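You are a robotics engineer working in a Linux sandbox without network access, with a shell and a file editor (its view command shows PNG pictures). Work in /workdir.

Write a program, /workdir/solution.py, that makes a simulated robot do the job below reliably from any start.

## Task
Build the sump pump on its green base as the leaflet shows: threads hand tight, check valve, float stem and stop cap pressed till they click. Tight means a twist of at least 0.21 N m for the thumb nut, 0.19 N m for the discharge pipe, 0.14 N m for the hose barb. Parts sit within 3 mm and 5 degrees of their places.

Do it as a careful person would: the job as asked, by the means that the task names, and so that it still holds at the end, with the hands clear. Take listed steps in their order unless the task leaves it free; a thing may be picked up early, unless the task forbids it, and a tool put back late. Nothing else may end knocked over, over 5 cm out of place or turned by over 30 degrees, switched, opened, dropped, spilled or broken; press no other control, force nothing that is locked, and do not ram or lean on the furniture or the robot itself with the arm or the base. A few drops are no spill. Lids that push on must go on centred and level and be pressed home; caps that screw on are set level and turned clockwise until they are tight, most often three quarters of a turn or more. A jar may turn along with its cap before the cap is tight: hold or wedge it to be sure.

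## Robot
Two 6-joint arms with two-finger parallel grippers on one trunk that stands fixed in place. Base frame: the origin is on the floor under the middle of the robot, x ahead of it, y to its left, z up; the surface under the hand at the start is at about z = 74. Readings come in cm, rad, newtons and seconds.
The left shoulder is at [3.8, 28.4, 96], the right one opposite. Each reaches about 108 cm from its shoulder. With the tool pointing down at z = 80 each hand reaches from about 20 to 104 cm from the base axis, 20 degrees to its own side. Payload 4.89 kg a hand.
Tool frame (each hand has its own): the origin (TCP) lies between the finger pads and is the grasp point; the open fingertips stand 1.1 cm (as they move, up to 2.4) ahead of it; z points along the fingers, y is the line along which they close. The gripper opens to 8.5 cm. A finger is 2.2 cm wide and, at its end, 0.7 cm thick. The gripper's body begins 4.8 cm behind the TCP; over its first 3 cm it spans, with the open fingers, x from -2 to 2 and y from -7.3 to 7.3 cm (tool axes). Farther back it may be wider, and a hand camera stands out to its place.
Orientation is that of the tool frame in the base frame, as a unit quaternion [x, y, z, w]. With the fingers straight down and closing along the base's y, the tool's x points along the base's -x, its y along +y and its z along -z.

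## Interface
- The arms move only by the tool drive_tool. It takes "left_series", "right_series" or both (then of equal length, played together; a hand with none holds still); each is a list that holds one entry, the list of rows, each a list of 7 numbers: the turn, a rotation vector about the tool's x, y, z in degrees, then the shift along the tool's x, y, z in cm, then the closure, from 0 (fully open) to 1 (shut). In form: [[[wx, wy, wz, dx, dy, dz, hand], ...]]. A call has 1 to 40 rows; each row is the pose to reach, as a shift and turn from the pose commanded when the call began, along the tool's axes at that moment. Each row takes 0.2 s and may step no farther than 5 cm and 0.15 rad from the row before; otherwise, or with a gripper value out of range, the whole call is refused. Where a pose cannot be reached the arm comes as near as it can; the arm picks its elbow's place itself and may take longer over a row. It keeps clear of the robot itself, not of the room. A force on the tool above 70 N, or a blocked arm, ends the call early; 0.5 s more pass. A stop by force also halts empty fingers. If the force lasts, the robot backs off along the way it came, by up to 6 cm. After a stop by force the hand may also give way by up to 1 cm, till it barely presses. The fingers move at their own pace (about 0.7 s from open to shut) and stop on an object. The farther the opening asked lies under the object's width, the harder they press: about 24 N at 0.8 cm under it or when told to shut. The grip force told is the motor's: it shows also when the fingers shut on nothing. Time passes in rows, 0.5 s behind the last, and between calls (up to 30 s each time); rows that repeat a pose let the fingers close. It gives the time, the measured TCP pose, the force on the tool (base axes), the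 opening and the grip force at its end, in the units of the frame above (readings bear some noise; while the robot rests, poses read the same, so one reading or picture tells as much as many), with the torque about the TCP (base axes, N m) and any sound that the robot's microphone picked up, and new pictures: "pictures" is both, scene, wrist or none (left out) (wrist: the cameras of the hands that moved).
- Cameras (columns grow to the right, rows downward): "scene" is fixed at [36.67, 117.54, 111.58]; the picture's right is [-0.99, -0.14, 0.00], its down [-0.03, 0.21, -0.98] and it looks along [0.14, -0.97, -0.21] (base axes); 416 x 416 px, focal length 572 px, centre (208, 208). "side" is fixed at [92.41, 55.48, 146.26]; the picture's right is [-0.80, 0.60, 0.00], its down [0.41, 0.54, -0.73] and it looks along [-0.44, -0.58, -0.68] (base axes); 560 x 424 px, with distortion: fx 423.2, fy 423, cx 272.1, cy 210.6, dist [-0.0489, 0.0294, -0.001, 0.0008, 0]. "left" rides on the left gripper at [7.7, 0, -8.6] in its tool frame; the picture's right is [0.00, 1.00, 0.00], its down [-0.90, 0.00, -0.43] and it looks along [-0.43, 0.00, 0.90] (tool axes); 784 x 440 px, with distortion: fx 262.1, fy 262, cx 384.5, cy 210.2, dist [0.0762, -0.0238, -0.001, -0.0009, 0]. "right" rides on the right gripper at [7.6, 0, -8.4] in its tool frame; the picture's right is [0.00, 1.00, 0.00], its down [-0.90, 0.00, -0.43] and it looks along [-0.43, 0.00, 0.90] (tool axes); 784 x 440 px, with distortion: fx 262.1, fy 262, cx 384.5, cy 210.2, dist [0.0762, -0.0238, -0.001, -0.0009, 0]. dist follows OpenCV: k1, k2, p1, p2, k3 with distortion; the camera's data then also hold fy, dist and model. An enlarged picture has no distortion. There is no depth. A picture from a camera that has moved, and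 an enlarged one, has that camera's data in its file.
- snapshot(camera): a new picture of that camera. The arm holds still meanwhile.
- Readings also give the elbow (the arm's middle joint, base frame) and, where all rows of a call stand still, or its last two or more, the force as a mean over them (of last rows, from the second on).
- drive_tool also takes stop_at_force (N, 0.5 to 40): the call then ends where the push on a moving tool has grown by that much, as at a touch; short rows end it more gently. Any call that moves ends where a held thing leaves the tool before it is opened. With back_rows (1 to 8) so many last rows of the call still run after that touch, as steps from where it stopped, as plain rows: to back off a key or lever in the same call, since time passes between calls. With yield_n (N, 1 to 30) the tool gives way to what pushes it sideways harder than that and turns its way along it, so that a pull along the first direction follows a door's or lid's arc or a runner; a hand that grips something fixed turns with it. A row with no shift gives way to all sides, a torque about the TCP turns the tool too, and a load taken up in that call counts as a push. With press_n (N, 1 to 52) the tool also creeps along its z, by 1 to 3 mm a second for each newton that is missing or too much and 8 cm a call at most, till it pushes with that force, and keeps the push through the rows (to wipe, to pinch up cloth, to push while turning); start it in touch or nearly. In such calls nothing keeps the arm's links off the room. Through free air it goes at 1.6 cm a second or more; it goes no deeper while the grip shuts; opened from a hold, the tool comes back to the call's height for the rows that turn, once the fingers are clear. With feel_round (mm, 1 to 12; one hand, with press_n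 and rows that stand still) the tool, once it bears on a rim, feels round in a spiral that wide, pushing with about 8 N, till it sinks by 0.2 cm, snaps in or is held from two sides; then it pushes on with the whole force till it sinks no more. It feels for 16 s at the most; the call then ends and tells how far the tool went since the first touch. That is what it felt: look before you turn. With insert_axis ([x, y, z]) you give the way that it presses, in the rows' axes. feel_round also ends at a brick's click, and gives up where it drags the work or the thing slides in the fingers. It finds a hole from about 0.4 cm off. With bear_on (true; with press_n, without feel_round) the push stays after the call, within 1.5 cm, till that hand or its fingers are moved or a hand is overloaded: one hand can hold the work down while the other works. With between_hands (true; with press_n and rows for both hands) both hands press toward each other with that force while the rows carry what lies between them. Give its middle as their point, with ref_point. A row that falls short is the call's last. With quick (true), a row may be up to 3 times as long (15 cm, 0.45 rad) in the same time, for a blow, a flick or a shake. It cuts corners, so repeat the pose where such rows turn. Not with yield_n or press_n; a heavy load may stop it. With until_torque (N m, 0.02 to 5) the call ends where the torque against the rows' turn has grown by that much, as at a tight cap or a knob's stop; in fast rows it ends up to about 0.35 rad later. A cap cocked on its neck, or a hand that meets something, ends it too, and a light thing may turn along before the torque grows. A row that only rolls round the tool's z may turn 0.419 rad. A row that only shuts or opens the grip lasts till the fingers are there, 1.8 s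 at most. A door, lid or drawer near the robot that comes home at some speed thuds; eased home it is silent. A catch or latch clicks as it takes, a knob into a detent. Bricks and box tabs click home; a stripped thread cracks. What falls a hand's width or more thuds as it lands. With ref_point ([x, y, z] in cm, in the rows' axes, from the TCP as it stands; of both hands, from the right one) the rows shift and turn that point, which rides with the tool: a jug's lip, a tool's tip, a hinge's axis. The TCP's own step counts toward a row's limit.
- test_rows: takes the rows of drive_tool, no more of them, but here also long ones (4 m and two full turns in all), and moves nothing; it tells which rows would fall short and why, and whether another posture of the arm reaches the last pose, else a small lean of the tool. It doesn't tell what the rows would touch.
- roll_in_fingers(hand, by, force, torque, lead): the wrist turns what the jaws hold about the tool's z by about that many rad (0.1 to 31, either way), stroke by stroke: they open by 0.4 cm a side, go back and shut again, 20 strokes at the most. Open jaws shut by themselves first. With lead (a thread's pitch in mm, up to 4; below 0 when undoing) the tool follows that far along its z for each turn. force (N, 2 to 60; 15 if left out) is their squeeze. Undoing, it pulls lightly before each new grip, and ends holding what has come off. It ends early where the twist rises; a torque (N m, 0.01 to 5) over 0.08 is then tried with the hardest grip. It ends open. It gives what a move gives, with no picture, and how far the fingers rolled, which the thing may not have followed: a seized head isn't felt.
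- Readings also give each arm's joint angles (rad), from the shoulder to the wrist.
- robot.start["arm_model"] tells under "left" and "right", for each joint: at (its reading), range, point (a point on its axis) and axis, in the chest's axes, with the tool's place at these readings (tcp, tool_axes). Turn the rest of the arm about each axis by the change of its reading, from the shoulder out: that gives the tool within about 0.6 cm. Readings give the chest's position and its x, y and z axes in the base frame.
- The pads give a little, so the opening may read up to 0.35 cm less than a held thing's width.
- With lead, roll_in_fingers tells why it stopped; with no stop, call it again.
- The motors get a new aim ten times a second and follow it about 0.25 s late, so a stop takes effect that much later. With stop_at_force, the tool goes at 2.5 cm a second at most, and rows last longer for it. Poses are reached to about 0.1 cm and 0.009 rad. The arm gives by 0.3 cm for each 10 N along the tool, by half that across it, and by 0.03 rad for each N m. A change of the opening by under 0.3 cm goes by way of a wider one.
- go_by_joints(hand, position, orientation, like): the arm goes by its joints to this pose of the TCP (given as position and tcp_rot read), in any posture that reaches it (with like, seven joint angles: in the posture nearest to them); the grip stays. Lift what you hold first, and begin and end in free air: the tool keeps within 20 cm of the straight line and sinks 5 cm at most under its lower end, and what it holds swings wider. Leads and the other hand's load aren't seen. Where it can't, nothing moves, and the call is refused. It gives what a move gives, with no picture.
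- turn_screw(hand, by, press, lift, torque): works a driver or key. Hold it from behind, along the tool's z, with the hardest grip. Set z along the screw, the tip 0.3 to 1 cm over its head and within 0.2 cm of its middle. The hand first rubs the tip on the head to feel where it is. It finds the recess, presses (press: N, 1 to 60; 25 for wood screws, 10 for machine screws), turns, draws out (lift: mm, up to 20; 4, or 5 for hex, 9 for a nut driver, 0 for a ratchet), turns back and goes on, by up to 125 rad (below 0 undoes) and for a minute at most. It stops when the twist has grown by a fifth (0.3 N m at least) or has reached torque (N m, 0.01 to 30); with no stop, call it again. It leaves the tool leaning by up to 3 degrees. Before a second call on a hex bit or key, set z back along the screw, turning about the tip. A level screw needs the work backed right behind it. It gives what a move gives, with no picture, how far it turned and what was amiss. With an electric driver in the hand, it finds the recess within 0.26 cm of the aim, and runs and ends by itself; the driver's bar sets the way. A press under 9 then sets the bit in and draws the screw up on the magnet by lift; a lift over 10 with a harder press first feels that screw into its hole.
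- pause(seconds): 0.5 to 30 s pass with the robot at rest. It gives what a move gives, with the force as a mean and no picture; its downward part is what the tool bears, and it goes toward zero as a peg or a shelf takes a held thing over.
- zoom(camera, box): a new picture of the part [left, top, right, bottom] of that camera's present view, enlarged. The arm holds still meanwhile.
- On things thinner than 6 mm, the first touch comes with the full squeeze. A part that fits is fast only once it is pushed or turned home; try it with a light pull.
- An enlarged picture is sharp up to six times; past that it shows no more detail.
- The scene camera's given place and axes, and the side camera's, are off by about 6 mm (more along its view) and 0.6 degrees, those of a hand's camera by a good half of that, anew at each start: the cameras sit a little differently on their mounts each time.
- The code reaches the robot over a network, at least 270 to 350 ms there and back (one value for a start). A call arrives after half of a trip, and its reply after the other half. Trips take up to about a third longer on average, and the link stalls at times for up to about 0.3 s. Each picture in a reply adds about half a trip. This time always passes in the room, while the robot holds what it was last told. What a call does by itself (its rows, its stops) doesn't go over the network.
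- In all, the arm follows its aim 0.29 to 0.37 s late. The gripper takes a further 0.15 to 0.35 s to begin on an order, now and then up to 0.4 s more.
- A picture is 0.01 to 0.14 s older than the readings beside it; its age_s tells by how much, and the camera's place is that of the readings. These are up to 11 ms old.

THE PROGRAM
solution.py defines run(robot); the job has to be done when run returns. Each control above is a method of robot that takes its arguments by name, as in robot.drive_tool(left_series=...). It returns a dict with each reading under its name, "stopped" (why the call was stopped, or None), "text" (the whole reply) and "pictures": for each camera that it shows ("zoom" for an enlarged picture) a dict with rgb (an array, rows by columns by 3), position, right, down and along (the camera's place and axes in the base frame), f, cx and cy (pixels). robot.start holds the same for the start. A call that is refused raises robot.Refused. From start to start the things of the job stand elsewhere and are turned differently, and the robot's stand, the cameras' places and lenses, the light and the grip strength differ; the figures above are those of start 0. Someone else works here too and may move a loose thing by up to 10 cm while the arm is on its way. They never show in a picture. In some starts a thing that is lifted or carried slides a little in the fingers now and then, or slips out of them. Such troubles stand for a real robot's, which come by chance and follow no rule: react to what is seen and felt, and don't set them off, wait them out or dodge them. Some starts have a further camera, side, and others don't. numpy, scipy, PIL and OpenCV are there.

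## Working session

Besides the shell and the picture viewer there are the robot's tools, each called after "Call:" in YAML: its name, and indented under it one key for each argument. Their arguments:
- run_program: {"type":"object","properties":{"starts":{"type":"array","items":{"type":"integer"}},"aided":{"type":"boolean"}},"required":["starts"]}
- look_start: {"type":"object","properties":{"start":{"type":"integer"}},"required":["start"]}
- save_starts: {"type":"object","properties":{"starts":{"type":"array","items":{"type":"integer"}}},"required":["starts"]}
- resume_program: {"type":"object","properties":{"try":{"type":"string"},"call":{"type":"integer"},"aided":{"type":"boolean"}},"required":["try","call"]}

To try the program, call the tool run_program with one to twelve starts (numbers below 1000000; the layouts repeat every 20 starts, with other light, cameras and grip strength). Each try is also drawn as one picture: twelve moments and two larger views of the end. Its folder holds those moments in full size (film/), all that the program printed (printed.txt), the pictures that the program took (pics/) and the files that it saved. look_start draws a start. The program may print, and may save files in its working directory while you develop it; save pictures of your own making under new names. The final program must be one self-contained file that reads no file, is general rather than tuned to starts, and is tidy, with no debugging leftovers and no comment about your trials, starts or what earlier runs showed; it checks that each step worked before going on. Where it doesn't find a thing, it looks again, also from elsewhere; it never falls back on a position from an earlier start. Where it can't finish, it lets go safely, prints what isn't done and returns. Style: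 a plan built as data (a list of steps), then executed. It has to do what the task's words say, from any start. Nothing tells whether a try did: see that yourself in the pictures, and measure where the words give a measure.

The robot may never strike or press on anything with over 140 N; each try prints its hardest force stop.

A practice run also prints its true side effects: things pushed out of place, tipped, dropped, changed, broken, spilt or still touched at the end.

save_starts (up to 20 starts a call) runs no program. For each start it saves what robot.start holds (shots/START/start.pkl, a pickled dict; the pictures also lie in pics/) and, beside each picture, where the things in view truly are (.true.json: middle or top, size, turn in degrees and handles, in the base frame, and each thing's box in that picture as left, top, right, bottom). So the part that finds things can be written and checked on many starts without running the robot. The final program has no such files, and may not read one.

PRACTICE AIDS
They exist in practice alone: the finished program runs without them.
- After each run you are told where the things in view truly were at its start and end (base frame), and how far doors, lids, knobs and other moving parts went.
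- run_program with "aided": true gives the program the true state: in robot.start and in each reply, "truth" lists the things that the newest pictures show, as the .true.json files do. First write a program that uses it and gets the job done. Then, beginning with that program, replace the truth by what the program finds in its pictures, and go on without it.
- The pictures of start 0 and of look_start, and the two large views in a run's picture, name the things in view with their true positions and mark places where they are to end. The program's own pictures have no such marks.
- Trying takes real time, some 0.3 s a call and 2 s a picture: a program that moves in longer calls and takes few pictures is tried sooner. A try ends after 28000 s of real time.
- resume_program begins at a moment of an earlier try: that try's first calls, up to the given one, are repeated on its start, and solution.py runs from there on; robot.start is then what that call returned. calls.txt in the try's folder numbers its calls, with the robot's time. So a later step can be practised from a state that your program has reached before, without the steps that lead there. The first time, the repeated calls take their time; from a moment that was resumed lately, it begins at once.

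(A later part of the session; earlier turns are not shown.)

```bash
cd /workdir; cat src/c_vision.py
```

```text
# ---------------------------------------------------------------------------------------------
# Vision
# ---------------------------------------------------------------------------------------------

class View:
    """A picture without distortion, and its camera as corrected for the error of the mount."""

    def __init__(self, pic, frame, mount):
        u, _, vt = np.linalg.svd(np.c_[pic["right"], pic["down"], pic["along"]])
        self.told = frame * Pose(pic["position"], u @ vt)
        self.camera = self.told.nudged(mount)
        self.K = np.array([[pic["f"], 0, pic["cx"]], [0, pic.get("fy", pic["f"]), pic["cy"]], [0, 0, 1]])
        self.rgb = cv2.undistort(pic["rgb"], self.K, np.array(pic["dist"])) if "dist" in pic else pic["rgb"]
        self.size = np.array(self.rgb.shape[1::-1])
        self.log = np.log(cv2.GaussianBlur(self.rgb.astype(np.float32), (0, 0), 0.7) + 15)
        self.blockers = []      # the hand that carries the camera
        self.wood = np.median(self.log[::8, ::8], axis=(0, 1))

    def project(self, points, camera=None):
        p = (camera or self.camera).inv()(points) @ self.K.T
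        return p[..., :2] / np.maximum(p[..., 2:], 1e-3)

    def inside(self, uv, margin=2):
        return ((uv > margin) & (uv < self.size - 1 - margin)).all(-1)

    def sample(self, uv):
        uv = uv.astype(np.float32)
        return cv2.remap(self.log, uv[..., 0], uv[..., 1], cv2.INTER_LINEAR, borderMode=cv2.BORDER_REPLICATE)

    def scale(self, point):
        """Pixels for each cm at that point."""
        return self.K[0, 0] / max(self.camera.inv()(point)[2], 1.0)

    def shows(self, points, blockers=()):
        """Which of the points lie in the picture and are not hidden."""
        seen = self.inside(self.project(points))
        rays = points - self.camera.t
        near = 1 - 0.12 / np.linalg.norm(rays, axis=1)
        for thing in [*self.blockers, *blockers]:
            seen &= thing.hit(self.camera.t, rays) > near
        return seen

    def from_above(self, corner, shape, z, cell):
        """The picture laid flat on the level z: rows run along x from corner, columns along y."""
        axes = np.array([[0, cell, corner[0]], [cell, 0, corner[1]], [0, 0, z]]) - np.outer(self.camera.t, UP)
        return cv2.warpPerspective(self.log, self.K @ self.camera.R.T @ axes, shape[::-1],
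                                   flags=cv2.INTER_LINEAR | cv2.WARP_INVERSE_MAP, borderMode=cv2.BORDER_REPLICATE)


class Trace:
    """The visible edges of a model in one view, each with the picture's contrast across it."""

    def __init__(self, view, kind, pose, blockers, reach):
        self.view = view
        self.scale = view.scale(pose(UP * kind.height / 2))
        eye = pose.inv()(view.camera.t)
        pieces = [piece for body in kind.bodies for piece in body.edges(eye, 5 / self.scale)]
        points, along = (np.vstack(column) for column in zip(*pieces))
        own = view.shows(pose(points), [Thing(kind, pose)])
        points, along = points[own], along[own]
        seen = view.shows(pose(points), blockers) if len(points) else np.zeros(0, bool)
        self.points, along = points[seen], along[seen]
        self.uv = view.project(pose(self.points))
        tangent = unit(view.project(pose(self.points + 0.01 * along)) - self.uv)
        self.normal = tangent @ [[0, 1], [-1, 0]]
        self.reach = int(reach * self.scale) + 3
        self.contrast = np.zeros((len(self.points), 2 * self.reach + 1))
        if len(self.points):
            across = self.uv[:, None] + np.arange(-self.reach - 1, self.reach + 2)[:, None] * self.normal[:, None]
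            a, b, c = (view.sample(across + s * tangent[:, None]) for s in (-2, 0, 2))
            mean = (a + b + c) / 3
            self.contrast = np.maximum(np.linalg.norm(mean[:, 2:] - mean[:, :-2], axis=-1) / 2
                                       - np.linalg.norm(a - c, axis=-1)[:, 1:-1] / 4, 0)

    def offsets(self, pose, camera=None):
        """How many pixels each edge point moves across its edge if the model stands at pose."""
        return ((self.view.project(pose(self.points), camera) - self.uv) * self.normal).sum(-1)

    def support(self, offsets):
        """How well the picture bears the edges out, summed, for each row of offsets."""
        index = np.clip(np.rint(offsets).astype(int) + self.reach, 0, 2 * self.reach)
        contrast = self.contrast[np.arange(len(self.points)), index]
        return (contrast / (contrast + 0.04)).sum(-1)

    def nearest(self, spread):
        """Offset and weight of the picture's edge next to each point; spread is in pixels."""
        c = self.contrast
        peak = (c[:, 1:-1] >= c[:, :-2]) & (c[:, 1:-1] > c[:, 2:])
        where = np.arange(1 - self.reach, self.reach)
        weight = peak * c[:, 1:-1] / (c[:, 1:-1] + 0.03)
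        row, best = np.arange(len(c)), (weight * np.exp(-0.5 * (where / spread) ** 2)).argmax(1)
        left, middle, right = (c[row, best + k] for k in range(3))
        return where[best] + 0.5 * (left - right) / np.minimum(left - 2 * middle + right, -1e-6), weight[row, best]

    def agreement(self):
        """The share of the edge points that have an edge of the picture on them."""
        tolerance = max(1.0, 0.035 * self.scale)
        offset, weight = self.nearest(tolerance)
        return float(np.mean((abs(offset) < tolerance) * np.minimum(weight * 2.5, 1))) if len(offset) else 0.0


class Freedom:
    """How a pose may change: by up to three shifts and three turns in the axes of a frame."""

    def __init__(self, pose, spans, frame=None):
        self.pose, self.frame = pose, frame or pose
        self.spans = np.diag(np.array(spans, float))[np.flatnonzero(spans)]
        self.none = np.zeros(len(self.spans))

    def __call__(self, shares):
        return self.frame.nudged(shares @ self.spans) * self.frame.inv() * self.pose


def slide(views, kind, blockers, freedom):
    """The pose at which the edges match best, searched on a grid over the whole freedom."""
    ways = np.eye(len(freedom.none))
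    outer = kind.hoops[:, :3] + np.outer(kind.hoops[:, 3], (1, 0, 0))
    travel = np.array([np.linalg.norm(freedom(way)(outer) - freedom.pose(outer), axis=1).max() for way in ways])
    traces = [Trace(view, kind, freedom.pose, blockers, np.linalg.norm(travel)) for view in views]
    counts = np.clip(travel * max(t.scale for t in traces) / 1.2, 3, 30 if len(ways) < 3 else 10).astype(int)
    shares = np.stack(np.meshgrid(*[np.linspace(-1, 1, 2 * n + 1) for n in counts]), -1).reshape(-1, len(ways))
    support = sum(t.support(shares @ np.array([t.offsets(freedom(0.1 * way)) / 0.1 for way in ways])) for t in traces)
    return freedom(shares[np.argmax(support - 1e-3 * (shares ** 2).sum(1))])


def edge_errors(traces, spread):
    """A function of pose and mount that tells how far the model's edges lie off those in the pictures."""
    aims = [t.nearest(max(1.0, spread * t.scale)) for t in traces]

    def errors(pose, mount=None):
        return np.concatenate([
            weight * np.arcsinh((t.offsets(pose, None if mount is None else t.view.told.nudged(mount)) - aim)
                                / max(0.5, spread * t.scale / 3))
            for t, (aim, weight) in zip(traces, aims)])

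    return errors


def refine(views, kind, blockers, freedom):
    """The pose fitted closely to the edges next to it."""
    x = freedom.none
    for spread in (0.12, 0.06, 0.03):
        errors = edge_errors([Trace(view, kind, freedom(x), blockers, 2 * spread) for view in views], spread)
        x = least_squares(lambda x: np.r_[errors(freedom(x)), 3 * x], x, loss="soft_l1", max_nfev=12).x
    return freedom(x)


def calibrate(views, base):
    """The error of the camera's mount and the pose of the base, from views of it from several sides."""
    spans = np.array([0.3, 0.3, 0.3, 0.008, 0.008, 0.008, 1, 1, 0.3, 0.05])

    def unpack(x):
        return upright(base.t + (x * spans)[6:9], base.yaw + (x * spans)[9]), (x * spans)[:6]

    poses = [slide([view], BASE, [], Freedom(base, (1.2, 1.2, 0, 0, 0, 0), view.camera)) for view in views]
    x = np.zeros(len(spans))
    for spread in (0.15, 0.1, 0.06, 0.03, 0.03):
        errors = edge_errors([Trace(view, BASE, pose, [], 2 * spread) for view, pose in zip(views, poses)], spread)
        x = least_squares(lambda x: np.r_[errors(*unpack(x)), 3 * x], x, loss="soft_l1", max_nfev=12).x
        pose, mount = unpack(x)
        poses = [pose] * len(views)
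        for view in views:
            view.camera = view.told.nudged(mount)
    return pose, mount


def agreement(views, kind, pose, blockers):
    """The share of the model's visible edges that the views bear out, and how many points that is."""
    traces = [Trace(view, kind, pose, blockers, 0.1) for view in views]
    count = sum(len(t.points) for t in traces)
    return sum(t.agreement() * len(t.points) for t in traces) / max(count, 1), count


def match(views, kind, pose, blockers):
    """The agreement, lessened where it rests on few points."""
    share, count = agreement(views, kind, pose, blockers)
    return share * count / (count + 15)
```

```bash
cd /workdir; cat src/d_search.py
```

```text
CELL = 0.1

# Against the wood of the bench, in logs: lightness, red over blue, and twice green over red and blue.
COLOURS = {
    "wood": ((-1.1, -0.05, -0.07), (0.5, 0.36, 0.06)),
    "green": ((-1.5, -1.2, 0.25), (0.5, -0.3, 0.8)),
    "brass": ((-1.1, 0.15, 0.15), (0.9, 0.85, 0.42)),
    "orange": ((-1.4, 0.25, -0.85), (0.4, 1.3, 0.0)),
    "yellow": ((-1.0, 0.6, 0.5), (1.0, 1.7, 1.5)),
    "red": ((-1.4, 0.3, -1.2), (0.6, 0.95, -0.6)),
    "blue": ((-0.9, -1.6, -0.25), (0.4, -0.65, 0.1)),
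    "black": ((-1.7, -0.58, -0.2), (-0.15, -0.17, -0.02)),
    "grey": ((-0.8, -0.6, -0.22), (0.5, -0.25, -0.05)),
    "pale": ((-0.7, -0.55, -0.13), (1.3, -0.1, 0.02)),
    "white": ((-0.3, -0.45, -0.14), (1.3, -0.1, 0.0)),
}
SHINY = ("brass", "yellow")


def colour_fit(view, log, colour):
    """From 0 to 1, how well pixels of the view have that colour; glare may be anything shiny."""
    tint = (log - view.wood) @ np.array([[1 / 3, 1, -1], [1 / 3, 0, 2], [1 / 3, -1, -1]], np.float32)
    low, high = COLOURS[colour]
    off = np.maximum(np.maximum(low - tint, tint - high), 0) / (0.25, 0.07, 0.045)
    return np.maximum(np.exp(-0.5 * (off ** 2).sum(-1)), 0.8 * (log[..., 0] > np.log(258)) * (colour in SHINY))


def ring_kernel(radius):
    """A thin ring on the grid with weights that sum to one, and the angle of each cell."""
    n = int(radius / CELL) + 3
    x, y = np.mgrid[-n:n + 1, -n:n + 1]
    ring = np.exp(-0.5 * (np.hypot(x, y) - radius / CELL) ** 2)
    return ring / ring.sum(), np.arctan2(y, x)


def rim_map(view, kind, corner, shape, foot):
    """For each cell of a level grid, how well the rims and the colour of a part standing there show."""
    rims = np.zeros(shape, np.float32)
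    for radius, z in kind.rings:
        flat = view.from_above(corner, shape, foot + z, CELL)
        gx, gy = (cv2.Sobel(flat, cv2.CV_32F, *order, scale=1 / 8) for order in ((0, 1), (1, 0)))
        size = np.sqrt((gx * gx + gy * gy).sum(-1))
        weight = 1 / ((size + 0.002) * (size + 0.03))
        ring, angle = ring_kernel(radius)
        for field, part in ((gx * gx - gy * gy, np.cos(2 * angle)), (2 * gx * gy, np.sin(2 * angle))):
            rims += cv2.filter2D(field.sum(-1) * weight, -1, ring * part)
    radius, z = kind.patch
    colour = colour_fit(view, view.from_above(corner, shape, foot + z, CELL), kind.colour)
    return rims / len(kind.rings) * (0.15 + cv2.filter2D(colour, -1, ring_kernel(radius)[0]))


def colour_share(views, kind, pose, blockers):
    """How well the part's colour shows where it should."""
    points = pose(circle(0, 0, kind.patch[1], kind.patch[0], 0.2)[0] if pose.tilt < 0.1 else kind.points)
    fits = [colour_fit(view, view.sample(view.project(points)[None])[0], kind.colour)[view.shows(points, blockers)]
            for view in views]
    return float(np.mean(np.concatenate(fits))) if sum(map(len, fits)) else 0.0


def lengthwise(view, kind, pose):
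    """A long part turned so that it lies along the streak of its colour."""
    turns = [upright(pose.t, yaw) for yaw in np.radians(np.arange(-90, 90, 3))]
    spots = [(x, y, kind.height) for x in (-6.8, -5, -3.5, 3.5, 5, 6.8) for y in (-2, -1, 1, 2)]
    fit = colour_fit(view, view.sample(view.project(np.array([turn(spots) for turn in turns]))), kind.colour)
    return turns[np.argmax(fit.mean(1))]


def locate(views, kind, pose, blockers, span):
    """A part fitted to the views from a guess, by shifts and turns on the level."""
    turn, level = 0.1 if kind is YOKE or pose.tilt > 0.1 else 0, Pose(pose(UP * kind.height / 2))
    pose = slide(views, kind, blockers, Freedom(pose, (span, span, 0, 0, 0, turn), level))
    return refine(views, kind, blockers, Freedom(pose, (0.5, 0.5, 0, 0, 0, turn), level))


def likeness(views, kind, pose, blockers):
    """From 0 to 1, how well edges and colour speak for a part at that pose."""
    return match(views, kind, pose, blockers) * (0.3 + 0.7 * colour_share(views, kind, pose, blockers))


def sightings(views, kind, low, high, bench, blockers):
    """The likeliest places of such a part standing between two corners on the bench, as (score, thing)."""
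    shape = tuple(((np.array(high) - low) / CELL).astype(int))
    foot, top, guesses = bench + kind.rests_at, kind.rings[0][1] * UP, []
    for view in views:
        rims = rim_map(view, kind, low, shape, foot)
        cells = np.argwhere((rims == maximum_filter(rims, 15)) & (rims > 0.08))
        places = np.c_[low + cells * CELL, np.full(len(cells), foot)]
        shown = view.shows(places + top)
        guesses += [(rims[tuple(cell)], place, view) for cell, place in zip(cells[shown], places[shown])]
    found, tried = [], []
    guesses.sort(key=lambda guess: -guess[0])
    for strength, place, view in guesses:
        if len(tried) < 5 and strength > 0.45 * guesses[0][0] and all(np.linalg.norm(place - t) > 0.8 for t in tried):
            tried.append(place)
            pose = lengthwise(view, kind, Pose(place)) if kind is YOKE else Pose(place)
            showing = [v for v in views if v.shows(pose([top]))[0]]
            pose = locate(showing, kind, pose, blockers, 0.3)
            found.append((likeness(showing, kind, pose, blockers), Thing(kind, pose)))
    return found


def best_set(kinds, found):
    """Of the sightings, at most one for each of the kinds and each place, so that their scores add up highest."""
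    places = np.array([part.pose.t[:2] for _, part in found]).reshape(-1, 2)
    table = {}
    for (score, part), near in sorted(zip(found, cdist(places, places) < 2.2), key=lambda pair: pair[0][0]):
        table[part.kind, np.argmax(near)] = score, part
    scores = [[table.get((kind, place), (0,))[0] for place in range(len(found))] for kind in kinds]
    pairs = [(kinds[row], place) for row, place in zip(*linear_sum_assignment(scores, maximize=True))]
    return [table[pair] for pair in pairs if pair in table]


class Clue:
    """What one view says for and against a stray part of some kind, apart from the things that are known."""

    def __init__(self, view, kind, site):
        self.view, self.kind = view, kind
        log = cv2.blur(view.log, (3, 3))[::3, ::3]
        v, u = 3 * np.indices(log.shape[:2])
        self.rays = unit(np.dstack([u, v, np.ones_like(u)]) @ np.linalg.inv(view.K).T @ view.camera.R.T)
        fit, wood, green = (colour_fit(view, log, colour) for colour in (kind.colour, "wood", "green"))
        self.says = fit - np.maximum(np.maximum(wood, green), 0.3 * (1 - fit))
        self.depth = (site.bench - view.camera.t[2]) / np.minimum(self.rays[..., 2], -0.01)
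        blank = view.camera.t[0] + self.rays[..., 0] * self.depth < site.edge + 0.5
        for thing in [*view.blockers, *site.things]:
            if view.inside(view.project(thing.points), -20).any():
                hit = thing.hit(view.camera.t, self.rays.reshape(-1, 3)).reshape(u.shape)
                covered = maximum_filter(hit < np.inf, 5)
                blank |= covered & ((fit[covered] - 0.15).sum() > 0)
                self.depth = np.minimum(self.depth, hit)
        self.says[blank] = np.minimum(self.says[blank], 0)

    def __call__(self, points):
        """From -1 to 1, whether the part may be at each of the points."""
        uv = self.view.project(points)
        u, v = np.moveaxis(np.clip(uv, 0, self.view.size - 3) / 3 + 0.5, -1, 0).astype(int)
        shown = self.view.inside(uv) & (np.linalg.norm(points - self.view.camera.t, axis=-1) < self.depth[v, u] + 0.3)
        return shown * self.says[v, u]

    def spots(self):
        """The patches of the part's colour and size, as (strength, place)."""
        size = 0.5 * np.sqrt(self.kind.radius * self.kind.height) * self.view.K[0, 0] / np.median(self.depth) / 3
        strength = gaussian_filter(self.says.clip(0), size) - 0.8 * gaussian_filter(self.says.clip(0), 3 * size)
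        peaks = (strength == maximum_filter(strength, int(6 * size) + 3)) & (strength > 0.06)
        return list(zip(strength[peaks], self.view.camera.t + self.rays[peaks] * (self.depth[peaks, None] - 1)))


def colour_poses(clues, kind, spot, bench):
    """Poses near a spot, turned in many ways, in which the part covers its colour in all views; the best first."""
    rng, count, middle = np.random.default_rng(0), 300, UP * kind.height / 2
    points = rng.permutation(kind.points)[:120] - middle
    poses = np.c_[spot + rng.normal(0, 1 + 0.3 * kind.radius, (count, 3)), Rot.from_quat(rng.normal(size=(count, 4))).as_rotvec()]
    poses[:5, 3:], merits = 0, np.full(count, -np.inf)
    for k, spread in enumerate(np.geomspace(1.5, 0.05, 90)):
        turning = merits[:, None] >= np.sort(merits)[-6] if k > 30 else 0
        trials = poses + rng.normal(0, spread, (count, 6)) * np.where([1, 1, 1, 0, 0, 0], 1, turning / 3)
        if k == 25:
            trials[:, :3] = poses[np.argmax(merits), :3]
        moved = points @ Rot.from_rotvec(-trials[:, 3:]).as_matrix() + trials[:, None, :3]
        scores = sum(clue(moved) for clue in clues).mean(1) - (bench - 0.15 - moved[..., 2].min(1)).clip(0)
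        poses[scores > merits], merits = trials[scores > merits], np.maximum(scores, merits)
    return [Pose().nudged(pose) * Pose(-middle) for pose in poses[np.argsort(-merits)]]


def end_over_end(kind, pose):
    return pose * Pose(UP * kind.height) * tipped(np.pi)


def plain_pose(kind, pose):
    """The same placing with the part's y level, and with the upper end as its top if both ends are alike."""
    pose = end_over_end(kind, pose) if kind.two_way and pose.tilt > np.pi / 2 else pose
    if kind is YOKE:
        return upright(pose.t, pose.yaw) if pose.tilt < 0.06 else pose
    tilt = np.pi * round(pose.tilt / np.pi) if np.sin(pose.tilt) < 0.1 else pose.tilt
    middle = UP * kind.height / 2
    return upright(pose(middle), np.arctan2(pose.R[1, 2], pose.R[0, 2])) * tipped(tilt) * Pose(-middle)


def locate_freely(views, kind, pose, blockers):
    """A part fitted to views from several sides by all shifts and turns from a guess."""
    def middle():
        return pose * Pose(UP * kind.height / 2)

    turn = 0.5 / max(kind.radius, kind.height / 2)
    for shift in (0.6, 0.25):
        pose = slide(views, kind, blockers, Freedom(pose, (shift, shift, shift, 0, 0, 0), middle()))
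        pose = slide(views, kind, blockers, Freedom(pose, (0, 0, 0, turn, turn, turn * (kind is YOKE)), middle()))
    return refine(views, kind, blockers, Freedom(pose, (0.5, 0.5, 0.5, turn, turn, turn * (kind is YOKE)), middle()))


def stray_at(views, kind, spot, site):
    """The best match of a part in any pose near a spot, as (score, thing)."""
    clues, known, axes, best = [Clue(view, kind, site) for view in views], site.around(spot, 16), [], (0, None)
    standing = sorted(sightings(views, kind, spot[:2] - 7, spot[:2] + 7, site.bench, known), key=lambda f: -f[0])
    hints = [part.pose for _, part in standing[:1]] + [site.place_of(s) for s in PLAN if s.kind is kind and s.entry]
    hints = [pose for pose in hints if np.linalg.norm((pose.t - spot)[:2]) < 8]
    for guess in hints + colour_poses(clues, kind, spot, site.bench):
        if guess not in hints:
            if any(abs(guess.R[:, 2] @ axis) > 0.95 for axis in axes):
                continue
            axes.append(guess.R[:, 2])
        for pose in [guess] if kind.two_way else [guess, end_over_end(kind, guess)]:
            part = Thing(kind, plain_pose(kind, locate_freely(views, kind, pose, known)))
            colour = np.mean([clue(part.points) for clue in clues])
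            score = match(views, kind, part.pose, known) * min(0.65 + colour, 1) * site.is_new(part)
            note("stray", score, match(views, kind, part.pose, known), colour, np.degrees(part.pose.tilt))
            best = max(best, (score, part), key=lambda pair: pair[0])
        if axes and best[0] > 0.58 or len(axes) > (20 if colour > 0 else 2):
            break
    return best


def bench_edge(views, base):
    """The x at which the wood of the bench begins, in front of the base."""
    grid = base(np.mgrid[-40:-15:0.5, -25:25:1, 0:1].reshape(3, -1).T).reshape(50, 50, 3)
    steps = np.zeros(48)
    for view in views:
        wood = colour_fit(view, view.sample(view.project(grid)), "wood")
        shown = view.shows(grid.reshape(-1, 3)).reshape(wood.shape)
        steps += ((wood[2:] - wood[:-2]) * shown[2:] * shown[:-2]).sum(1)
    return grid[np.argmax(steps) + 1, 25, 0]


def leaflet_in(views, base, blockers):
    """The leaflet, which leans away behind the base: its foot has paper behind it and none before it."""
    grid = np.mgrid[10:36:0.5, -44:44:0.5, 0:1].reshape(3, -1).T
    paper = np.zeros(len(grid))
    for view in views:
        fit = colour_fit(view, view.sample(view.project(base(grid))[None])[0], LEAFLET.colour)
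        paper += view.shows(base(grid), blockers) * (fit - 0.4)
    paper = paper.clip(-0.4, 0.6).reshape(52, -1)
    strip = np.mgrid[0.3:1.4:0.5, -21:21.1:1, 0:1].reshape(3, -1).T

    def contrast(foot):
        behind, before = (map_coordinates(paper, (foot(side * strip)[:, :2] - grid[0, :2]).T * 2, order=1) for side in (1, -1))
        return behind.mean() - 0.5 * before.mean()

    feet = product(np.arange(15, 28, 0.5), range(-16, 17), np.radians(range(-12, 13, 2)))
    return Thing(LEAFLET, base * max((upright((x, y, 0), yaw) for x, y, yaw in feet), key=contrast) * tipped(0.5))


def block_in(views, stem):
    """The block in which the stem stands."""
    poses = [upright(stem.pose.t - STEM.rests_at * UP, yaw) for yaw in np.radians(range(-45, 45, 3))]
    return Thing(BLOCK, max(poses, key=lambda pose: agreement(views, BLOCK, pose, [stem])[0]))


def label_bearing(views, motor, blockers):
    """The angle from the motor's -x to its label, which shows as a light band on the blue, or None."""
    angles = np.radians(np.arange(-180, 180))
    out = np.c_[-np.cos(angles), -np.sin(angles), 0 * angles]
    points = np.array([motor.pose(4.22 * out + z * UP) for z in (1.3, 6.3, *np.linspace(2.6, 5.1, 11))])
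    evidence = np.zeros(len(angles))
    for view in views:
        warmth = view.sample(view.project(points)) @ (1, 0, -1)
        band = np.median(warmth[2:], axis=0) - warmth[:2].mean(0)
        facing = (unit(view.camera.t - points[-1]) * (out @ motor.pose.R.T)).sum(1).clip(0)
        evidence += facing * view.shows(points[-1], blockers) * np.clip(band / 0.18 - 1, -1, 1)
    score = sum(np.roll(evidence, k) for k in range(-41, 42))
    note("label", score.max(), np.argmax(score) - 180)
    return angles[np.argmax(score)] if score.max() > 3 else None
```

```bash
cd /workdir; cat src/e_arm.py src/f_site.py
```

```text
# ---------------------------------------------------------------------------------------------
# The arms
# ---------------------------------------------------------------------------------------------

OPEN = 8.5
DOWN = np.diag([-1.0, 1.0, -1.0])


class Trouble(Exception):
    """Something did not go as it should."""


class Lost(Trouble):
    """A search all over the bench has not brought the part to light."""


def pointing_down(place, yaw):
    return upright(place, yaw) * Pose(R=DOWN)


def tip_lead(gap):
    """How far the fingertips stand ahead of the TCP at this opening."""
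    return np.sqrt(5.7 ** 2 - (gap / 2 - 0.55) ** 2) - 3.28


@cache
def hand(gap, camera=False):
    """The gripper at this opening, in the tool frame."""
    y, tip = gap / 2, tip_lead(gap)
    finger = [((-1.1, y, tip - 3.75), (1.1, y + 0.72, tip)),
              ((-1.1, y, tip - 3.75), (1.1, y + 1.4, tip - 0.6)),
              ((-1.45, y, tip - 4.3), (1.45, y + 1.8, tip - 3.7)),
              ((-1.45, y / 2, tip - 5.4), (1.45, min(y + 3.4, 7.4), tip - 4.2)),
              ((-1.45, 0, tip - 7.0), (1.45, min(y + 4.6, 7.4), tip - 5.4)),
              ((-1.45, 0, -9.3), (1.45, 6.3 + y / 4, tip - 7.0))]
    fixed = [((-2.0, -4.2, -10.0), (2.0, 4.2, -4.8)), ((-5.4, -1.6, -11.8), (-3.0, 1.6, -8.2)),
             *[((-a, -b, -19.0), (a, b, -10.0)) for a, b in ((3.7, 1.4), (2.8, 2.8), (1.4, 3.7))],
             *[((3.3, -1.3, -12.5), (9.6, 1.3, -8.2))] * camera]
    return Kind("hand", [Slab(np.multiply(a, (1, s, 1)), np.multiply(b, (1, s, 1))) for a, b in finger for s in (-1, 1)]
                + [Slab(a, b) for a, b in fixed])


class Arm:
    """One arm with its gripper and its camera."""

    def __init__(self, robot, side):
        self.robot, self.side = robot, side
        self.sign = 1 if side == "left" else -1
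        model = robot.start["arm_model"][side]
        joint = np.array(model["point"])
        across = np.array(model["axis"][1])
        self.shoulder = joint[0] + robot.start["chest position"]
        self.inset = abs((joint[6] - joint[0]) @ across)
        self.links = sum(np.linalg.norm(np.cross(joint[b] - joint[a], across)) for a, b in ((1, 3), (3, 4)))
        self.wrist = np.linalg.norm((joint[6] - joint[5])[:2]), joint[5][2] - model["tcp"][2]
        self.opening = OPEN             # the gap asked of the fingers
        self.clicked = False
        self.frame = Pose()             # takes this arm's readings into the frame that both arms share
        self.bias = np.zeros(3)         # by how much the tool's place as the camera has it differs from the reading
        self.mount = np.zeros(6)        # error of the camera's mount
        self.wood = None                # colour of the bench in this camera
        self.load = None                # the thing in the fingers, with its pose in the tool frame
        self.lens = robot.start["pictures"][side]
        self.read(robot.start)
        self.aim = self.tool            # the pose last commanded, from which rows count
        self.eye = self.tool.inv() * View(self.lens, self.frame, self.mount).told

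    def read(self, reply):
        self.reply = reply
        self.tool = self.frame * Pose(self.get("position") + self.bias, Rot.from_quat(self.get("tcp_rot")).as_matrix())
        self.gap = self.get("finger_gap")
        self.clicked |= any(sound in str(reply.get("heard")) for sound in ("snap", "click"))
        return reply

    def get(self, name):
        return self.reply.get(f"{self.side}_{name}")

    @property
    def carried(self):
        """The thing in the fingers, where it now is."""
        return Thing(self.load.kind, self.tool * self.load.pose)

    @property
    def outline(self):
        """Points all over the hand and its load, in the tool frame."""
        return np.vstack([hand(self.gap, camera=True).points, *([self.load.points] if self.load else [])])

    def heading(self, place):
        """The direction in which the arm points when its wrist is at that place."""
        x, y = (place - self.shoulder)[:2]
        return np.arctan2(y, x) + self.sign * np.arcsin(min(self.inset / np.hypot(x, y), 1))

    def wrist_at(self, pose):
        """The middles of the three housings of the wrist at that pose, from the tool back to the forearm."""
        outer = pose.t - self.wrist[1] * pose.R[:, 2]
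        heading = self.heading(outer)
        across = np.array([-np.sin(heading), np.cos(heading), 0])
        middle = outer - self.wrist[0] * unit(np.cross(pose.R[:, 2], across))
        return np.array([outer, middle, middle + self.sign * self.inset * across])

    def roll(self, pose):
        """The turn of the last joint at that pose."""
        outer, middle, _ = self.wrist_at(pose)
        x, y, _ = (middle - outer) @ pose.R
        return np.arctan2(y, x)

    def slack(self, pose):
        """By how much the arm could still stretch at that pose."""
        return self.links - np.linalg.norm(self.wrist_at(pose)[2] - self.shoulder)

    def within_reach(self, pose):
        """The pose, leant back about the foot of its load as far as the arm needs to reach it."""
        pivot = pose(self.load.pose.t) if self.load else pose.t
        back = unit(np.cross(pose.t - self.shoulder, UP))
        for lean in np.arange(0, 0.6, 0.01):
            leant = pose.turned(lean * back, pivot)
            if self.slack(leant) > 0.7:
                break
        return leant

    def path(self, a, b, step):
        """Poses for rows from a to b that keep the last joint off its end and the arm within its reach."""
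        turn = self.roll(b) + self.heading(b.t) - self.roll(a) - self.heading(a.t)
        turn += wrap(b.yaw - a.yaw - turn)
        lean = Rot.from_matrix(b.R @ a.turned(turn * UP, a.t).R.T).as_rotvec()
        n = 6 * (int(max(np.linalg.norm(b.t - a.t) / step, np.hypot(turn, np.linalg.norm(lean)) / 0.13)) + 1)
        fine = [self.within_reach(a.turned(s * turn * UP, a.t).turned(s * lean, a.t).shifted(s * (b.t - a.t)))
                for s in np.arange(1, n + 1) / n]
        poses = [a]
        for pose, after in zip(fine, fine[1:]):
            if np.linalg.norm(after.t - poses[-1].t) > step or after.angle_to(poses[-1]) > 0.135:
                poses.append(pose)
        return poses[1:] + fine[-1:]

    def play(self, rows, **options):
        """One call; a row is a shift and a turn in the tool's axes, and a gap. Returns why it stopped, or None."""
        series = [[*np.degrees(row[3:6]).tolist(), *map(float, row[:3]), float(np.clip(1 - row[6] / OPEN, 0, 1))]
                  for row in rows]
        poses = [self.aim] + [self.aim.nudged(row) for row in rows]
        stopped = self.read(self.robot.drive_tool(**{f"{self.side}_series": [series]}, **options))["stopped"]
        self.aim = poses[-1]
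        note("err", (self.tool.t - self.aim.t), np.degrees(Rot.from_matrix(self.tool.R @ self.aim.R.T).as_rotvec()))
        if "now the measured one" in self.reply["text"]:
            self.aim = self.tool
        elif stopped or "press_n" in options:
            last = Pose(self.tool.t, min(poses, key=lambda pose: np.linalg.norm(pose.t - self.tool.t)).R)
            self.aim = last.turned(wrap(self.tool.yaw - last.yaw) * UP, last.t)
        if self.load and ("left the tool" in str(stopped) or self.gap < self.load.kind.width - 0.7):
            lost, self.load = self.load, None
            raise Trouble(f"the {lost.kind.name} slipped out of the fingers")
        return stopped

    def drive(self, poses, **options):
        """Plays the poses as rows. Returns why it stopped, or None."""
        stopped = None
        while poses and not stopped:
            steps = list(takewhile(lambda step: step.angle_to(Pose()) < 3, [self.aim.inv() * p for p in poses[:40]]))
            poses = poses[len(steps):]
            stopped = self.play([[*s.t, *Rot.from_matrix(s.R).as_rotvec(), self.opening] for s in steps], **options)
        return stopped

    def move(self, *goals, step=4.0, **options):
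        """Goes through the goals on straight lines. Returns why it stopped, or None."""
        poses = [self.aim]
        for goal in goals:
            poses += self.path(poses[-1], goal, step)
        return self.drive(poses[1:] + poses[-1:], **options)

    def go(self, *goals, within=1.5, **options):
        """A move through free air, which nothing should stop. A clear miss is made good."""
        for _ in range(2):
            stopped = self.move(*goals, **options)
            if stopped:
                raise Trouble(f"the {self.side} arm was stopped: {stopped}")
            miss = np.linalg.norm(self.tool.t - self.aim.t)
            if miss < 0.45 and self.tool.angle_to(self.aim) < 0.02:
                break
            self.aim, goals = self.tool, goals[-1:]
        if miss > within:
            raise Trouble(f"the {self.side} arm does not get where it should")

    def settle(self, goal):
        """Goes slowly to a goal close by, and corrects what the fingertips or the foot of the load miss it by."""
        point = self.load.pose.t if self.load else np.zeros(3)
        self.go(goal, step=0.5)
        for share in (0.8, 0.5, 0.3):
            miss = self.tool(point) - self.aim(point)
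            lean = Rot.from_matrix(self.tool.R @ self.aim.R.T).as_rotvec()
            if np.linalg.norm(miss[:2]) < 0.07 and abs(miss[2]) < 0.12 and np.linalg.norm(lean) < 0.008:
                break
            self.aim = self.aim.turned(share * lean, self.aim(point)).shifted(share * miss)
            self.go(goal)

    def bear_down(self, force, rows, **options):
        """Pushes straight down with that force."""
        self.drive([self.aim] * rows, press_n=force, insert_axis=(-UP @ self.aim.R).tolist(), **options)

    def spin(self, angle, shift, rate=0.4, then=None, **options):
        """Rolls the hand about its own axis, and then sets the fingers to a gap. Returns why it stopped, or None."""
        end = np.array([*(shift @ self.aim.R), 0, 0, -angle])
        rows = [[*(share * end), self.opening] for share in np.linspace(0, 1, int(abs(angle) / rate) + 2)[1:]]
        self.opening = self.opening if then is None else then
        return self.play(rows + [[*end, self.opening]], **options)

    def set_gap(self, gap):
        """Opens or shuts the fingers, and waits till they are there or press on something."""
        self.opening = gap
        for _ in range(3):
            before = self.gap
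            self.drive([self.aim] * 2)
            if abs(self.gap - max(gap, 0)) < 0.25 or gap < before and self.get("finger_force") > 5:
                break

    def true_eye(self, views, mount):
        """Finds the camera's place on the hand from views with the hand turned in several ways."""
        self.mount = mount
        turns = np.vstack([np.c_[view.read_tool.R, np.eye(3)] for view in views] + [0.3 * np.eye(6)[2]])
        misses = np.concatenate([view.told.t - view.read_tool(self.eye.t) for view in views] + [[0]])
        change, bias = np.linalg.lstsq(turns, misses, rcond=None)[0].reshape(2, 3)
        note("eye", change, bias, misses - turns @ np.r_[change, bias])
        self.eye, self.bias, self.aim = self.eye.shifted(change), bias, self.aim.shifted(bias)
        self.read(self.reply)

    def picture(self, point, across):
        """An enlarged view of about so many cm round that point."""
        height, width = self.lens["rgb"].shape[:2]
        p = (self.tool * self.eye.nudged(self.mount)).inv()(point)
        half = np.clip(self.lens["f"] * across / 2 / p[2], height / 12, height / 2) * np.array([width / height, 1])
        ray = p[:2] / p[2]
        k1, k2 = self.lens.get("dist", (0, 0))[:2]
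        middle = ray * (1 + k1 * (ray @ ray) + k2 * (ray @ ray) ** 2) * self.lens["f"] + (self.lens["cx"], self.lens["cy"])
        middle = np.clip(middle, half, (width, height) - half)
        box = np.rint([*(middle - half), *(middle + half)]).astype(int).tolist()
        view = View(self.robot.zoom(camera=self.side, box=box)["pictures"]["zoom"], self.frame, self.mount)
        view.read_tool, self.tool = self.tool.shifted(-self.bias), view.told * self.eye.inv()
        self.bias = self.tool.t - view.read_tool.t
        view.blockers = [Thing(hand(self.gap), self.tool)]
        self.wood = view.wood = view.wood if self.wood is None else self.wood
        note_view(self, view)
        return view


# ---------------------------------------------------------------------------------------------
# What stands where, and how the hands get at it
# ---------------------------------------------------------------------------------------------

SPREAD = 1.3        # how much wider than a part the fingers open to take it
LOOSE = 0.8         # how much wider they open to let it go
SQUEEZE = 1.2       # how much narrower they are asked to shut
HOUSING = 5.5       # radius of the housings of the wrist
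FLATTEST = 1.1      # the greatest angle between the fingers and the vertical


def grip(kind, turn=0.0, lean=0.0, along=0.0):
    """A pose of the tool that holds a part, in the frame of the part."""
    pads = upright((0, 0, 0), turn) * Pose((along, kind.aside, kind.tips + 0.6 + 0.6 * abs(np.sin(lean))))
    return pads * tipped(lean) * Pose((0, 0, tip_lead(kind.width) - 0.6), DOWN)


def turns_of(kind):
    return np.arange(0, 2 * np.pi, np.pi if kind is YOKE else np.pi / 12)


class Site:
    """The bench with all that is known to be on it."""

    def __init__(self, base):
        self.base = base
        self.bench = base.pose.t[2]
        self.edge = 0.0             # the x at which the bench begins
        self.fixtures = []          # things that stay as they are
        self.loose = []             # the parts that are not yet in their places
        self.built = []             # the parts in their places
        self.failed = []            # poses of the tool at which something went wrong

    @property
    def things(self):
        return [self.base, *self.fixtures, *self.built, *self.loose]

    def missing(self):
        """The kinds of the parts whose whereabouts are not known."""
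        known = Counter(part.kind for part in self.built + self.loose)
        return list((Counter(step.kind for step in PLAN if step.entry) - known).elements())

    def add(self, part, views):
        """Takes note of a loose part that the views show, and of the block if it is the stem that stands in it."""
        lift = part.points[:, 2].min() - self.bench - (part.kind.rests_at if part.pose.tilt < 0.1 else 0)
        part.pose = part.pose.shifted(-UP * lift * (abs(lift) < 0.3))
        self.loose.append(part)
        if part.kind is STEM and part.pose.tilt < 0.1 and abs(lift) < 0.3:
            self.fixtures.append(block_in(views, part))

    def is_new(self, part):
        """Whether this is something other than the parts that are known. In the pump, parts lie inside one another."""
        known = self.loose + [t for t in self.built if t.kind.colour == part.kind.colour]
        return all(np.linalg.norm(part.middle - t.middle) > 0.9 for t in known)

    def may_lie_at(self, spot):
        """Whether a part can be there: on the pump, or on the bench round it."""
        x, y, z = spot - self.base.pose.t
        return spot[0] > self.edge - 1 and x < (32 if z < 2.5 else 13) and -44 < y < 40

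    def around(self, place, reach, but=None):
        """The things near a place."""
        return [t for t in self.things
                if t is not but and np.linalg.norm((t.middle - place)[:2]) < reach + t.kind.radius]

    def hoops(self, but=None):
        """The hoops of all things, and of the other work on both sides of the kit."""
        sides = [straight_hoop(self.base.pose((0, y + np.sign(y) * d, 8 + d)), (0, np.sign(y), 0))
                 for y in (37, -42) for d in range(8)]
        return np.vstack([t.hoops for t in self.things if t is not but] + sides)

    def place_of(self, step):
        return self.base.pose * Pose(step.at)

    def in_the_way(self, step):
        """The hoops of all but what lies right under the fingers at the place of this step."""
        place, hoops = self.place_of(step).t, self.hoops()
        if step.how == "aside":
            return hoops
        off = np.linalg.norm(hoops[:, :2] - place[:2], axis=1)
        under = (off < 8) & (hoops[:, 2] < place[2] + step.kind.tips + step.early + 1)
        return hoops[(off > 1) & ~under]

    def room(self, arm, tool, gap, hoops):
        """How far the hand and the wrist at that pose stay from the hoops and from the bench."""
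        points, wrist = hand(gap, camera=True).points, arm.wrist_at(tool)
        return min(clearance(tool(points), hoops, 2.5), clearance(wrist, hoops, HOUSING + 2.5) - HOUSING,
                   tool(points[points[:, 2] < -2])[:, 2].min() - self.bench, wrist[:, 2].min() - HOUSING - self.bench)

    def strain(self, arm, tool, gap, hoops, rise):
        """How ill a pose suits: for its slant, and for nearness to things and to the ends of the arm's range."""
        slant, roll = np.pi - tool.tilt, abs(arm.roll(tool))
        slack = min(arm.slack(tool.shifted(rise * UP)), arm.wrist_at(tool)[:, 0].min() - 14)
        if slant > FLATTEST or roll > 2.85 or slack < 0:
            return np.inf
        room = self.room(arm, tool, gap, hoops)
        failures = sum(np.linalg.norm(tool.t - pose.t) < 3 and tool.angle_to(pose) < 0.5 for pose in self.failed)
        return np.inf if room < 0.25 else (
            (2.5 - room) ** 2 + 40 * max(0.7 - room, 0) + 0.03 * max(15 - slack, 0) + 20 * max(1.5 - slack, 0)
            + 0.1 * roll + 100 * max(roll - 2.6, 0) + 5 * slant + 4 * slant ** 2 + 6 * failures)

    def ways_to_take(self, arm, part, lean, along):
        """For each turn of such a grip: its strain, the grip, and the grip kept off the bench."""
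        kind, hoops, ways = part.kind, self.hoops(but=part), []
        floor = part.points[:, 2].min() + 0.15
        hoops[hoops[:, 2] < floor, 2] -= 1.5
        for hold in (grip(kind, turn, lean, along) for turn in turns_of(kind)):
            tool = part.pose * hold
            tips = tool([(x, y * kind.width / 2, tip_lead(kind.width)) for x in (-1.1, 1.1) for y in (-1.3, 1.3)])
            tool = tool.shifted(UP * max(floor - tips[:, 2].min(), 0))
            if abs(tool.R[2, 1]) < (0.15 if 0.8 < part.pose.tilt < 2.4 else 0.6):
                strain = self.strain(arm, tool, kind.width + SPREAD, hoops, 2.5) + 10 * abs(tool.R[2, 1])
                ways.append((strain, hold, part.pose.inv() * tool))
        return [way for way in ways if way[0] < np.inf]

    def ways_to_leave(self, arm, step, lean, along):
        """For each turn of such a grip: its strain and the pose of the tool at the place of the step."""
        kind, hoops = step.kind, self.in_the_way(step)
        rest = tipped(step.tilt) * Pose(-UP * kind.height / 2)
        rest = rest.shifted(-UP * rest(kind.points)[:, 2].min())
        hold = rest * grip(kind, 0, lean, along)
        tools = [self.place_of(step) * upright((0, 0, 0), turn) * hold for turn in turns_of(kind)]
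        rise = step.entry - step.at[2] - step.early + 1.2
        strains = [self.strain(arm, tool.shifted(step.early * UP), kind.width + LOOSE, hoops, rise) for tool in tools]
        if step.how == "screw":
            strains = [max(strains[j - k] for k in range(7)) if arm.roll(tool) > -1.2 else np.inf
                       for j, tool in enumerate(tools)]
        return [way for way in zip(strains, tools) if way[0] < np.inf]

    def detours(self, part):
        """Steps that put the part down on a free patch of the bench: upright, or else on its side."""
        kind, hoops = part.kind, self.hoops(but=part)
        spots = np.mgrid[-22:15:2, -28:31:2, 0:1].reshape(3, -1).T
        places = self.base.pose(spots)
        free = abs(cdist(places[:, :2], hoops[:, :2]) - hoops[:, 3]).min(1) - np.hypot(kind.radius, kind.height / 2)
        merit = np.minimum(free, 6) - 0.1 * np.linalg.norm(places - part.middle, axis=1)
        merit[(free < 0.5) | (places[:, 0] < max(self.edge + 6, 39))] = -np.inf
        tilts = [] if kind is STEM else [0]
        if part.pose.tilt > 1 and kind.radius < 4.5:
            tilts += [np.pi / 2, -np.pi / 2]
        steps = []
        while len(steps) < 5 * len(tilts) and merit.max() > -np.inf:
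            best = spots[np.argmax(merit)]
            steps += [Step("aside", kind, tuple(best), tilt=tilt) for tilt in tilts]
            merit[np.linalg.norm(spots - best, axis=1) < 9] = -np.inf
        return steps

    def choose(self, arms, part, steps):
        """The arm, its grip on the part, the step or detour that it makes, and the pose in which the part ends."""
        kind, best, least = part.kind, None, np.inf
        leans, alongs = sorted(0.2 * np.arange(-15, 16), key=abs), (0, -4.5, 4.5) if kind is YOKE else (0,)
        for goal, lean, along, arm in product(steps + self.detours(part), leans, alongs, arms):
            across = max(-arm.sign * part.pose.t[1], 0)
            extra = 0.02 * across + 0.5 * max(across - 12, 0) + 0.3 * arms.index(arm) + abs(along)
            if goal.how == "aside":
                extra += 10 if not goal.tilt else 25 if part.pose.tilt > 2.2 else 70
            elif along or abs(lean) > (0 if goal.how == "screw" else kind.tips / 8):
                continue
            slants = abs(part.pose.tilt - abs(lean)), abs(wrap(goal.tilt + lean))
            if max(slants) > FLATTEST or extra + sum(5 * slant + 4 * slant ** 2 for slant in slants) > least:
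                continue
            takes = self.ways_to_take(arm, part, lean, along)
            leaves = self.ways_to_leave(arm, goal, lean, along) if takes else []
            for (taken, ideal, hold), (left, tool) in product(takes, leaves):
                cost = extra + taken + left + 0.15 * abs(arm.roll(part.pose * hold) - arm.roll(tool))
                if cost < least:
                    best, least = (arm, hold, goal, tool * ideal.inv()), cost
        note("choose", kind.name, *([best[0].side, round(least, 2), best[2].how, best[2].at, round(best[2].tilt, 1), "take", np.degrees((part.pose * best[1]).yaw).round(), "leave", np.degrees((best[3] * best[1]).yaw).round(), "slants", round(np.pi - (part.pose * best[1]).tilt, 2), round(np.pi - (best[3] * best[1]).tilt, 2), "slack", best[0].slack(part.pose * best[1]).round(1), best[0].slack(best[3] * best[1]).round(1), "room", self.room(best[0], part.pose * best[1], kind.width + SPREAD, self.hoops(but=part)), self.room(best[0], best[3].shifted(best[2].early * UP) * best[1], kind.width + LOOSE, self.in_the_way(best[2]))] if best else []))
        return best

    def next_move(self, arms, step, part):
        """The part and how to move it; if no hand can get at it, a loose neighbour and how to put that aside."""
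        def hindrance(other):
            without = copy(self)
            without.loose = [t for t in self.loose if t is not other]
            return not without.choose(arms, part, [step]), np.linalg.norm(other.middle - part.middle)

        if way := self.choose(arms, part, [step]):
            return part, *way
        for other in sorted((t for t in self.around(part.middle, 10, but=part) if t in self.loose), key=hindrance):
            if way := self.choose(arms, other, []):
                return other, *way
        raise Trouble(f"no hand can get at the {part.kind.name}")

    def holding(self, arm, step, roll):
        """The pose of the tool that holds the part in its place, with the last joint at that turn."""
        tool = self.place_of(step) * grip(step.kind)
        return tool.turned((roll - arm.roll(tool)) * UP, tool.t)

    def sweep(self, arm, step, near):
        """The turns of the last joint between which the hand can roll about the part; the range next to near."""
        rolls, hoops = np.linspace(-2.8, 2.8, 57), self.in_the_way(step)
        room = np.array([self.room(arm, self.holding(arm, step, roll), step.kind.width + LOOSE, hoops) for roll in rolls])
        clear = room > min(0.7, room.max() - 0.1)
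        ranges = np.cumsum(~clear)[clear]
        note("sweep", rolls[clear][ranges == ranges[np.argmin(abs(rolls[clear] - near))]][[0, -1]], room[::4])
        return rolls[clear][ranges == ranges[np.argmin(abs(rolls[clear] - near))]][[0, -1]]

    def side_grip(self, arm, part):
        """A pose from which the hand holds a standing part low down and from the side, or None."""
        hoops = self.hoops()
        hoops = hoops[np.linalg.norm(hoops[:, :2] - part.pose.t[:2], axis=1) > 1]
        tools = [part.pose * grip(replace(part.kind, tips=part.kind.tips - 1), turn, -1.05)
                 for turn in np.radians(range(0, 360, 5))]
        strains = [max(self.strain(arm, tool.nudged([0, 0, -back, 0, 0, 0]), part.kind.width + SPREAD, hoops, 0)
                       for back in (0, 5)) + 4 * tool.R[0, 2] ** 2 for tool in tools]
        note("side grip", min(strains), tools[np.argmin(strains)].R[:, 2], self.room(arm, tools[np.argmin(strains)], part.kind.width + SPREAD, hoops))
        return tools[np.argmin(strains)] if min(strains) < np.inf else None

    def low_road(self, arm, *goals):
        """Poses that take the load up, over and to above the last goal, no higher than the things on the way ask."""
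        outline, hoops = arm.outline, self.hoops()
        poses, heights = [arm.aim], []
        for goal in goals:
            poses += arm.path(poses[-1], goal, 2.0)
        for pose in poses:
            low = pose.shifted(UP * (self.bench + 4 - pose(outline)[:, 2].min()))
            rise = max(headroom(low(outline), hoops, 2.0), headroom(arm.wrist_at(low), hoops, HOUSING + 2))
            heights.append(low.t[2] + rise)
        heights[0], heights[-1] = max(heights[0], arm.aim.t[2] + 1), max(heights[-1], goals[-1].t[2])
        heights = maximum_filter(heights, 3)
        heights = np.minimum(np.maximum.accumulate(heights), np.maximum.accumulate(heights[::-1])[::-1])
        return [pose.shifted(UP * (height - pose.t[2])) for pose, height in zip(poses, heights)]

    def road(self, arm, goal):
        """The straight way for the load, or one round the front of the pump if that keeps it lower."""
        straight = self.low_road(arm, goal)
        halfway = straight[len(straight) // 2]
        side = np.sign(arm.aim.t[1] - self.base.pose.t[1])
        corners = [Pose(self.base.pose((-15, y * side, 10)), halfway.R) for y in (13, -13)]
        roads = straight, self.low_road(arm, *corners, goal), self.low_road(arm, corners[1], goal)
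        return min(roads, key=lambda road: sum(((pose(arm.load.pose.t)[2] - self.bench) / 8) ** 2 + 0.3 for pose in road))
```

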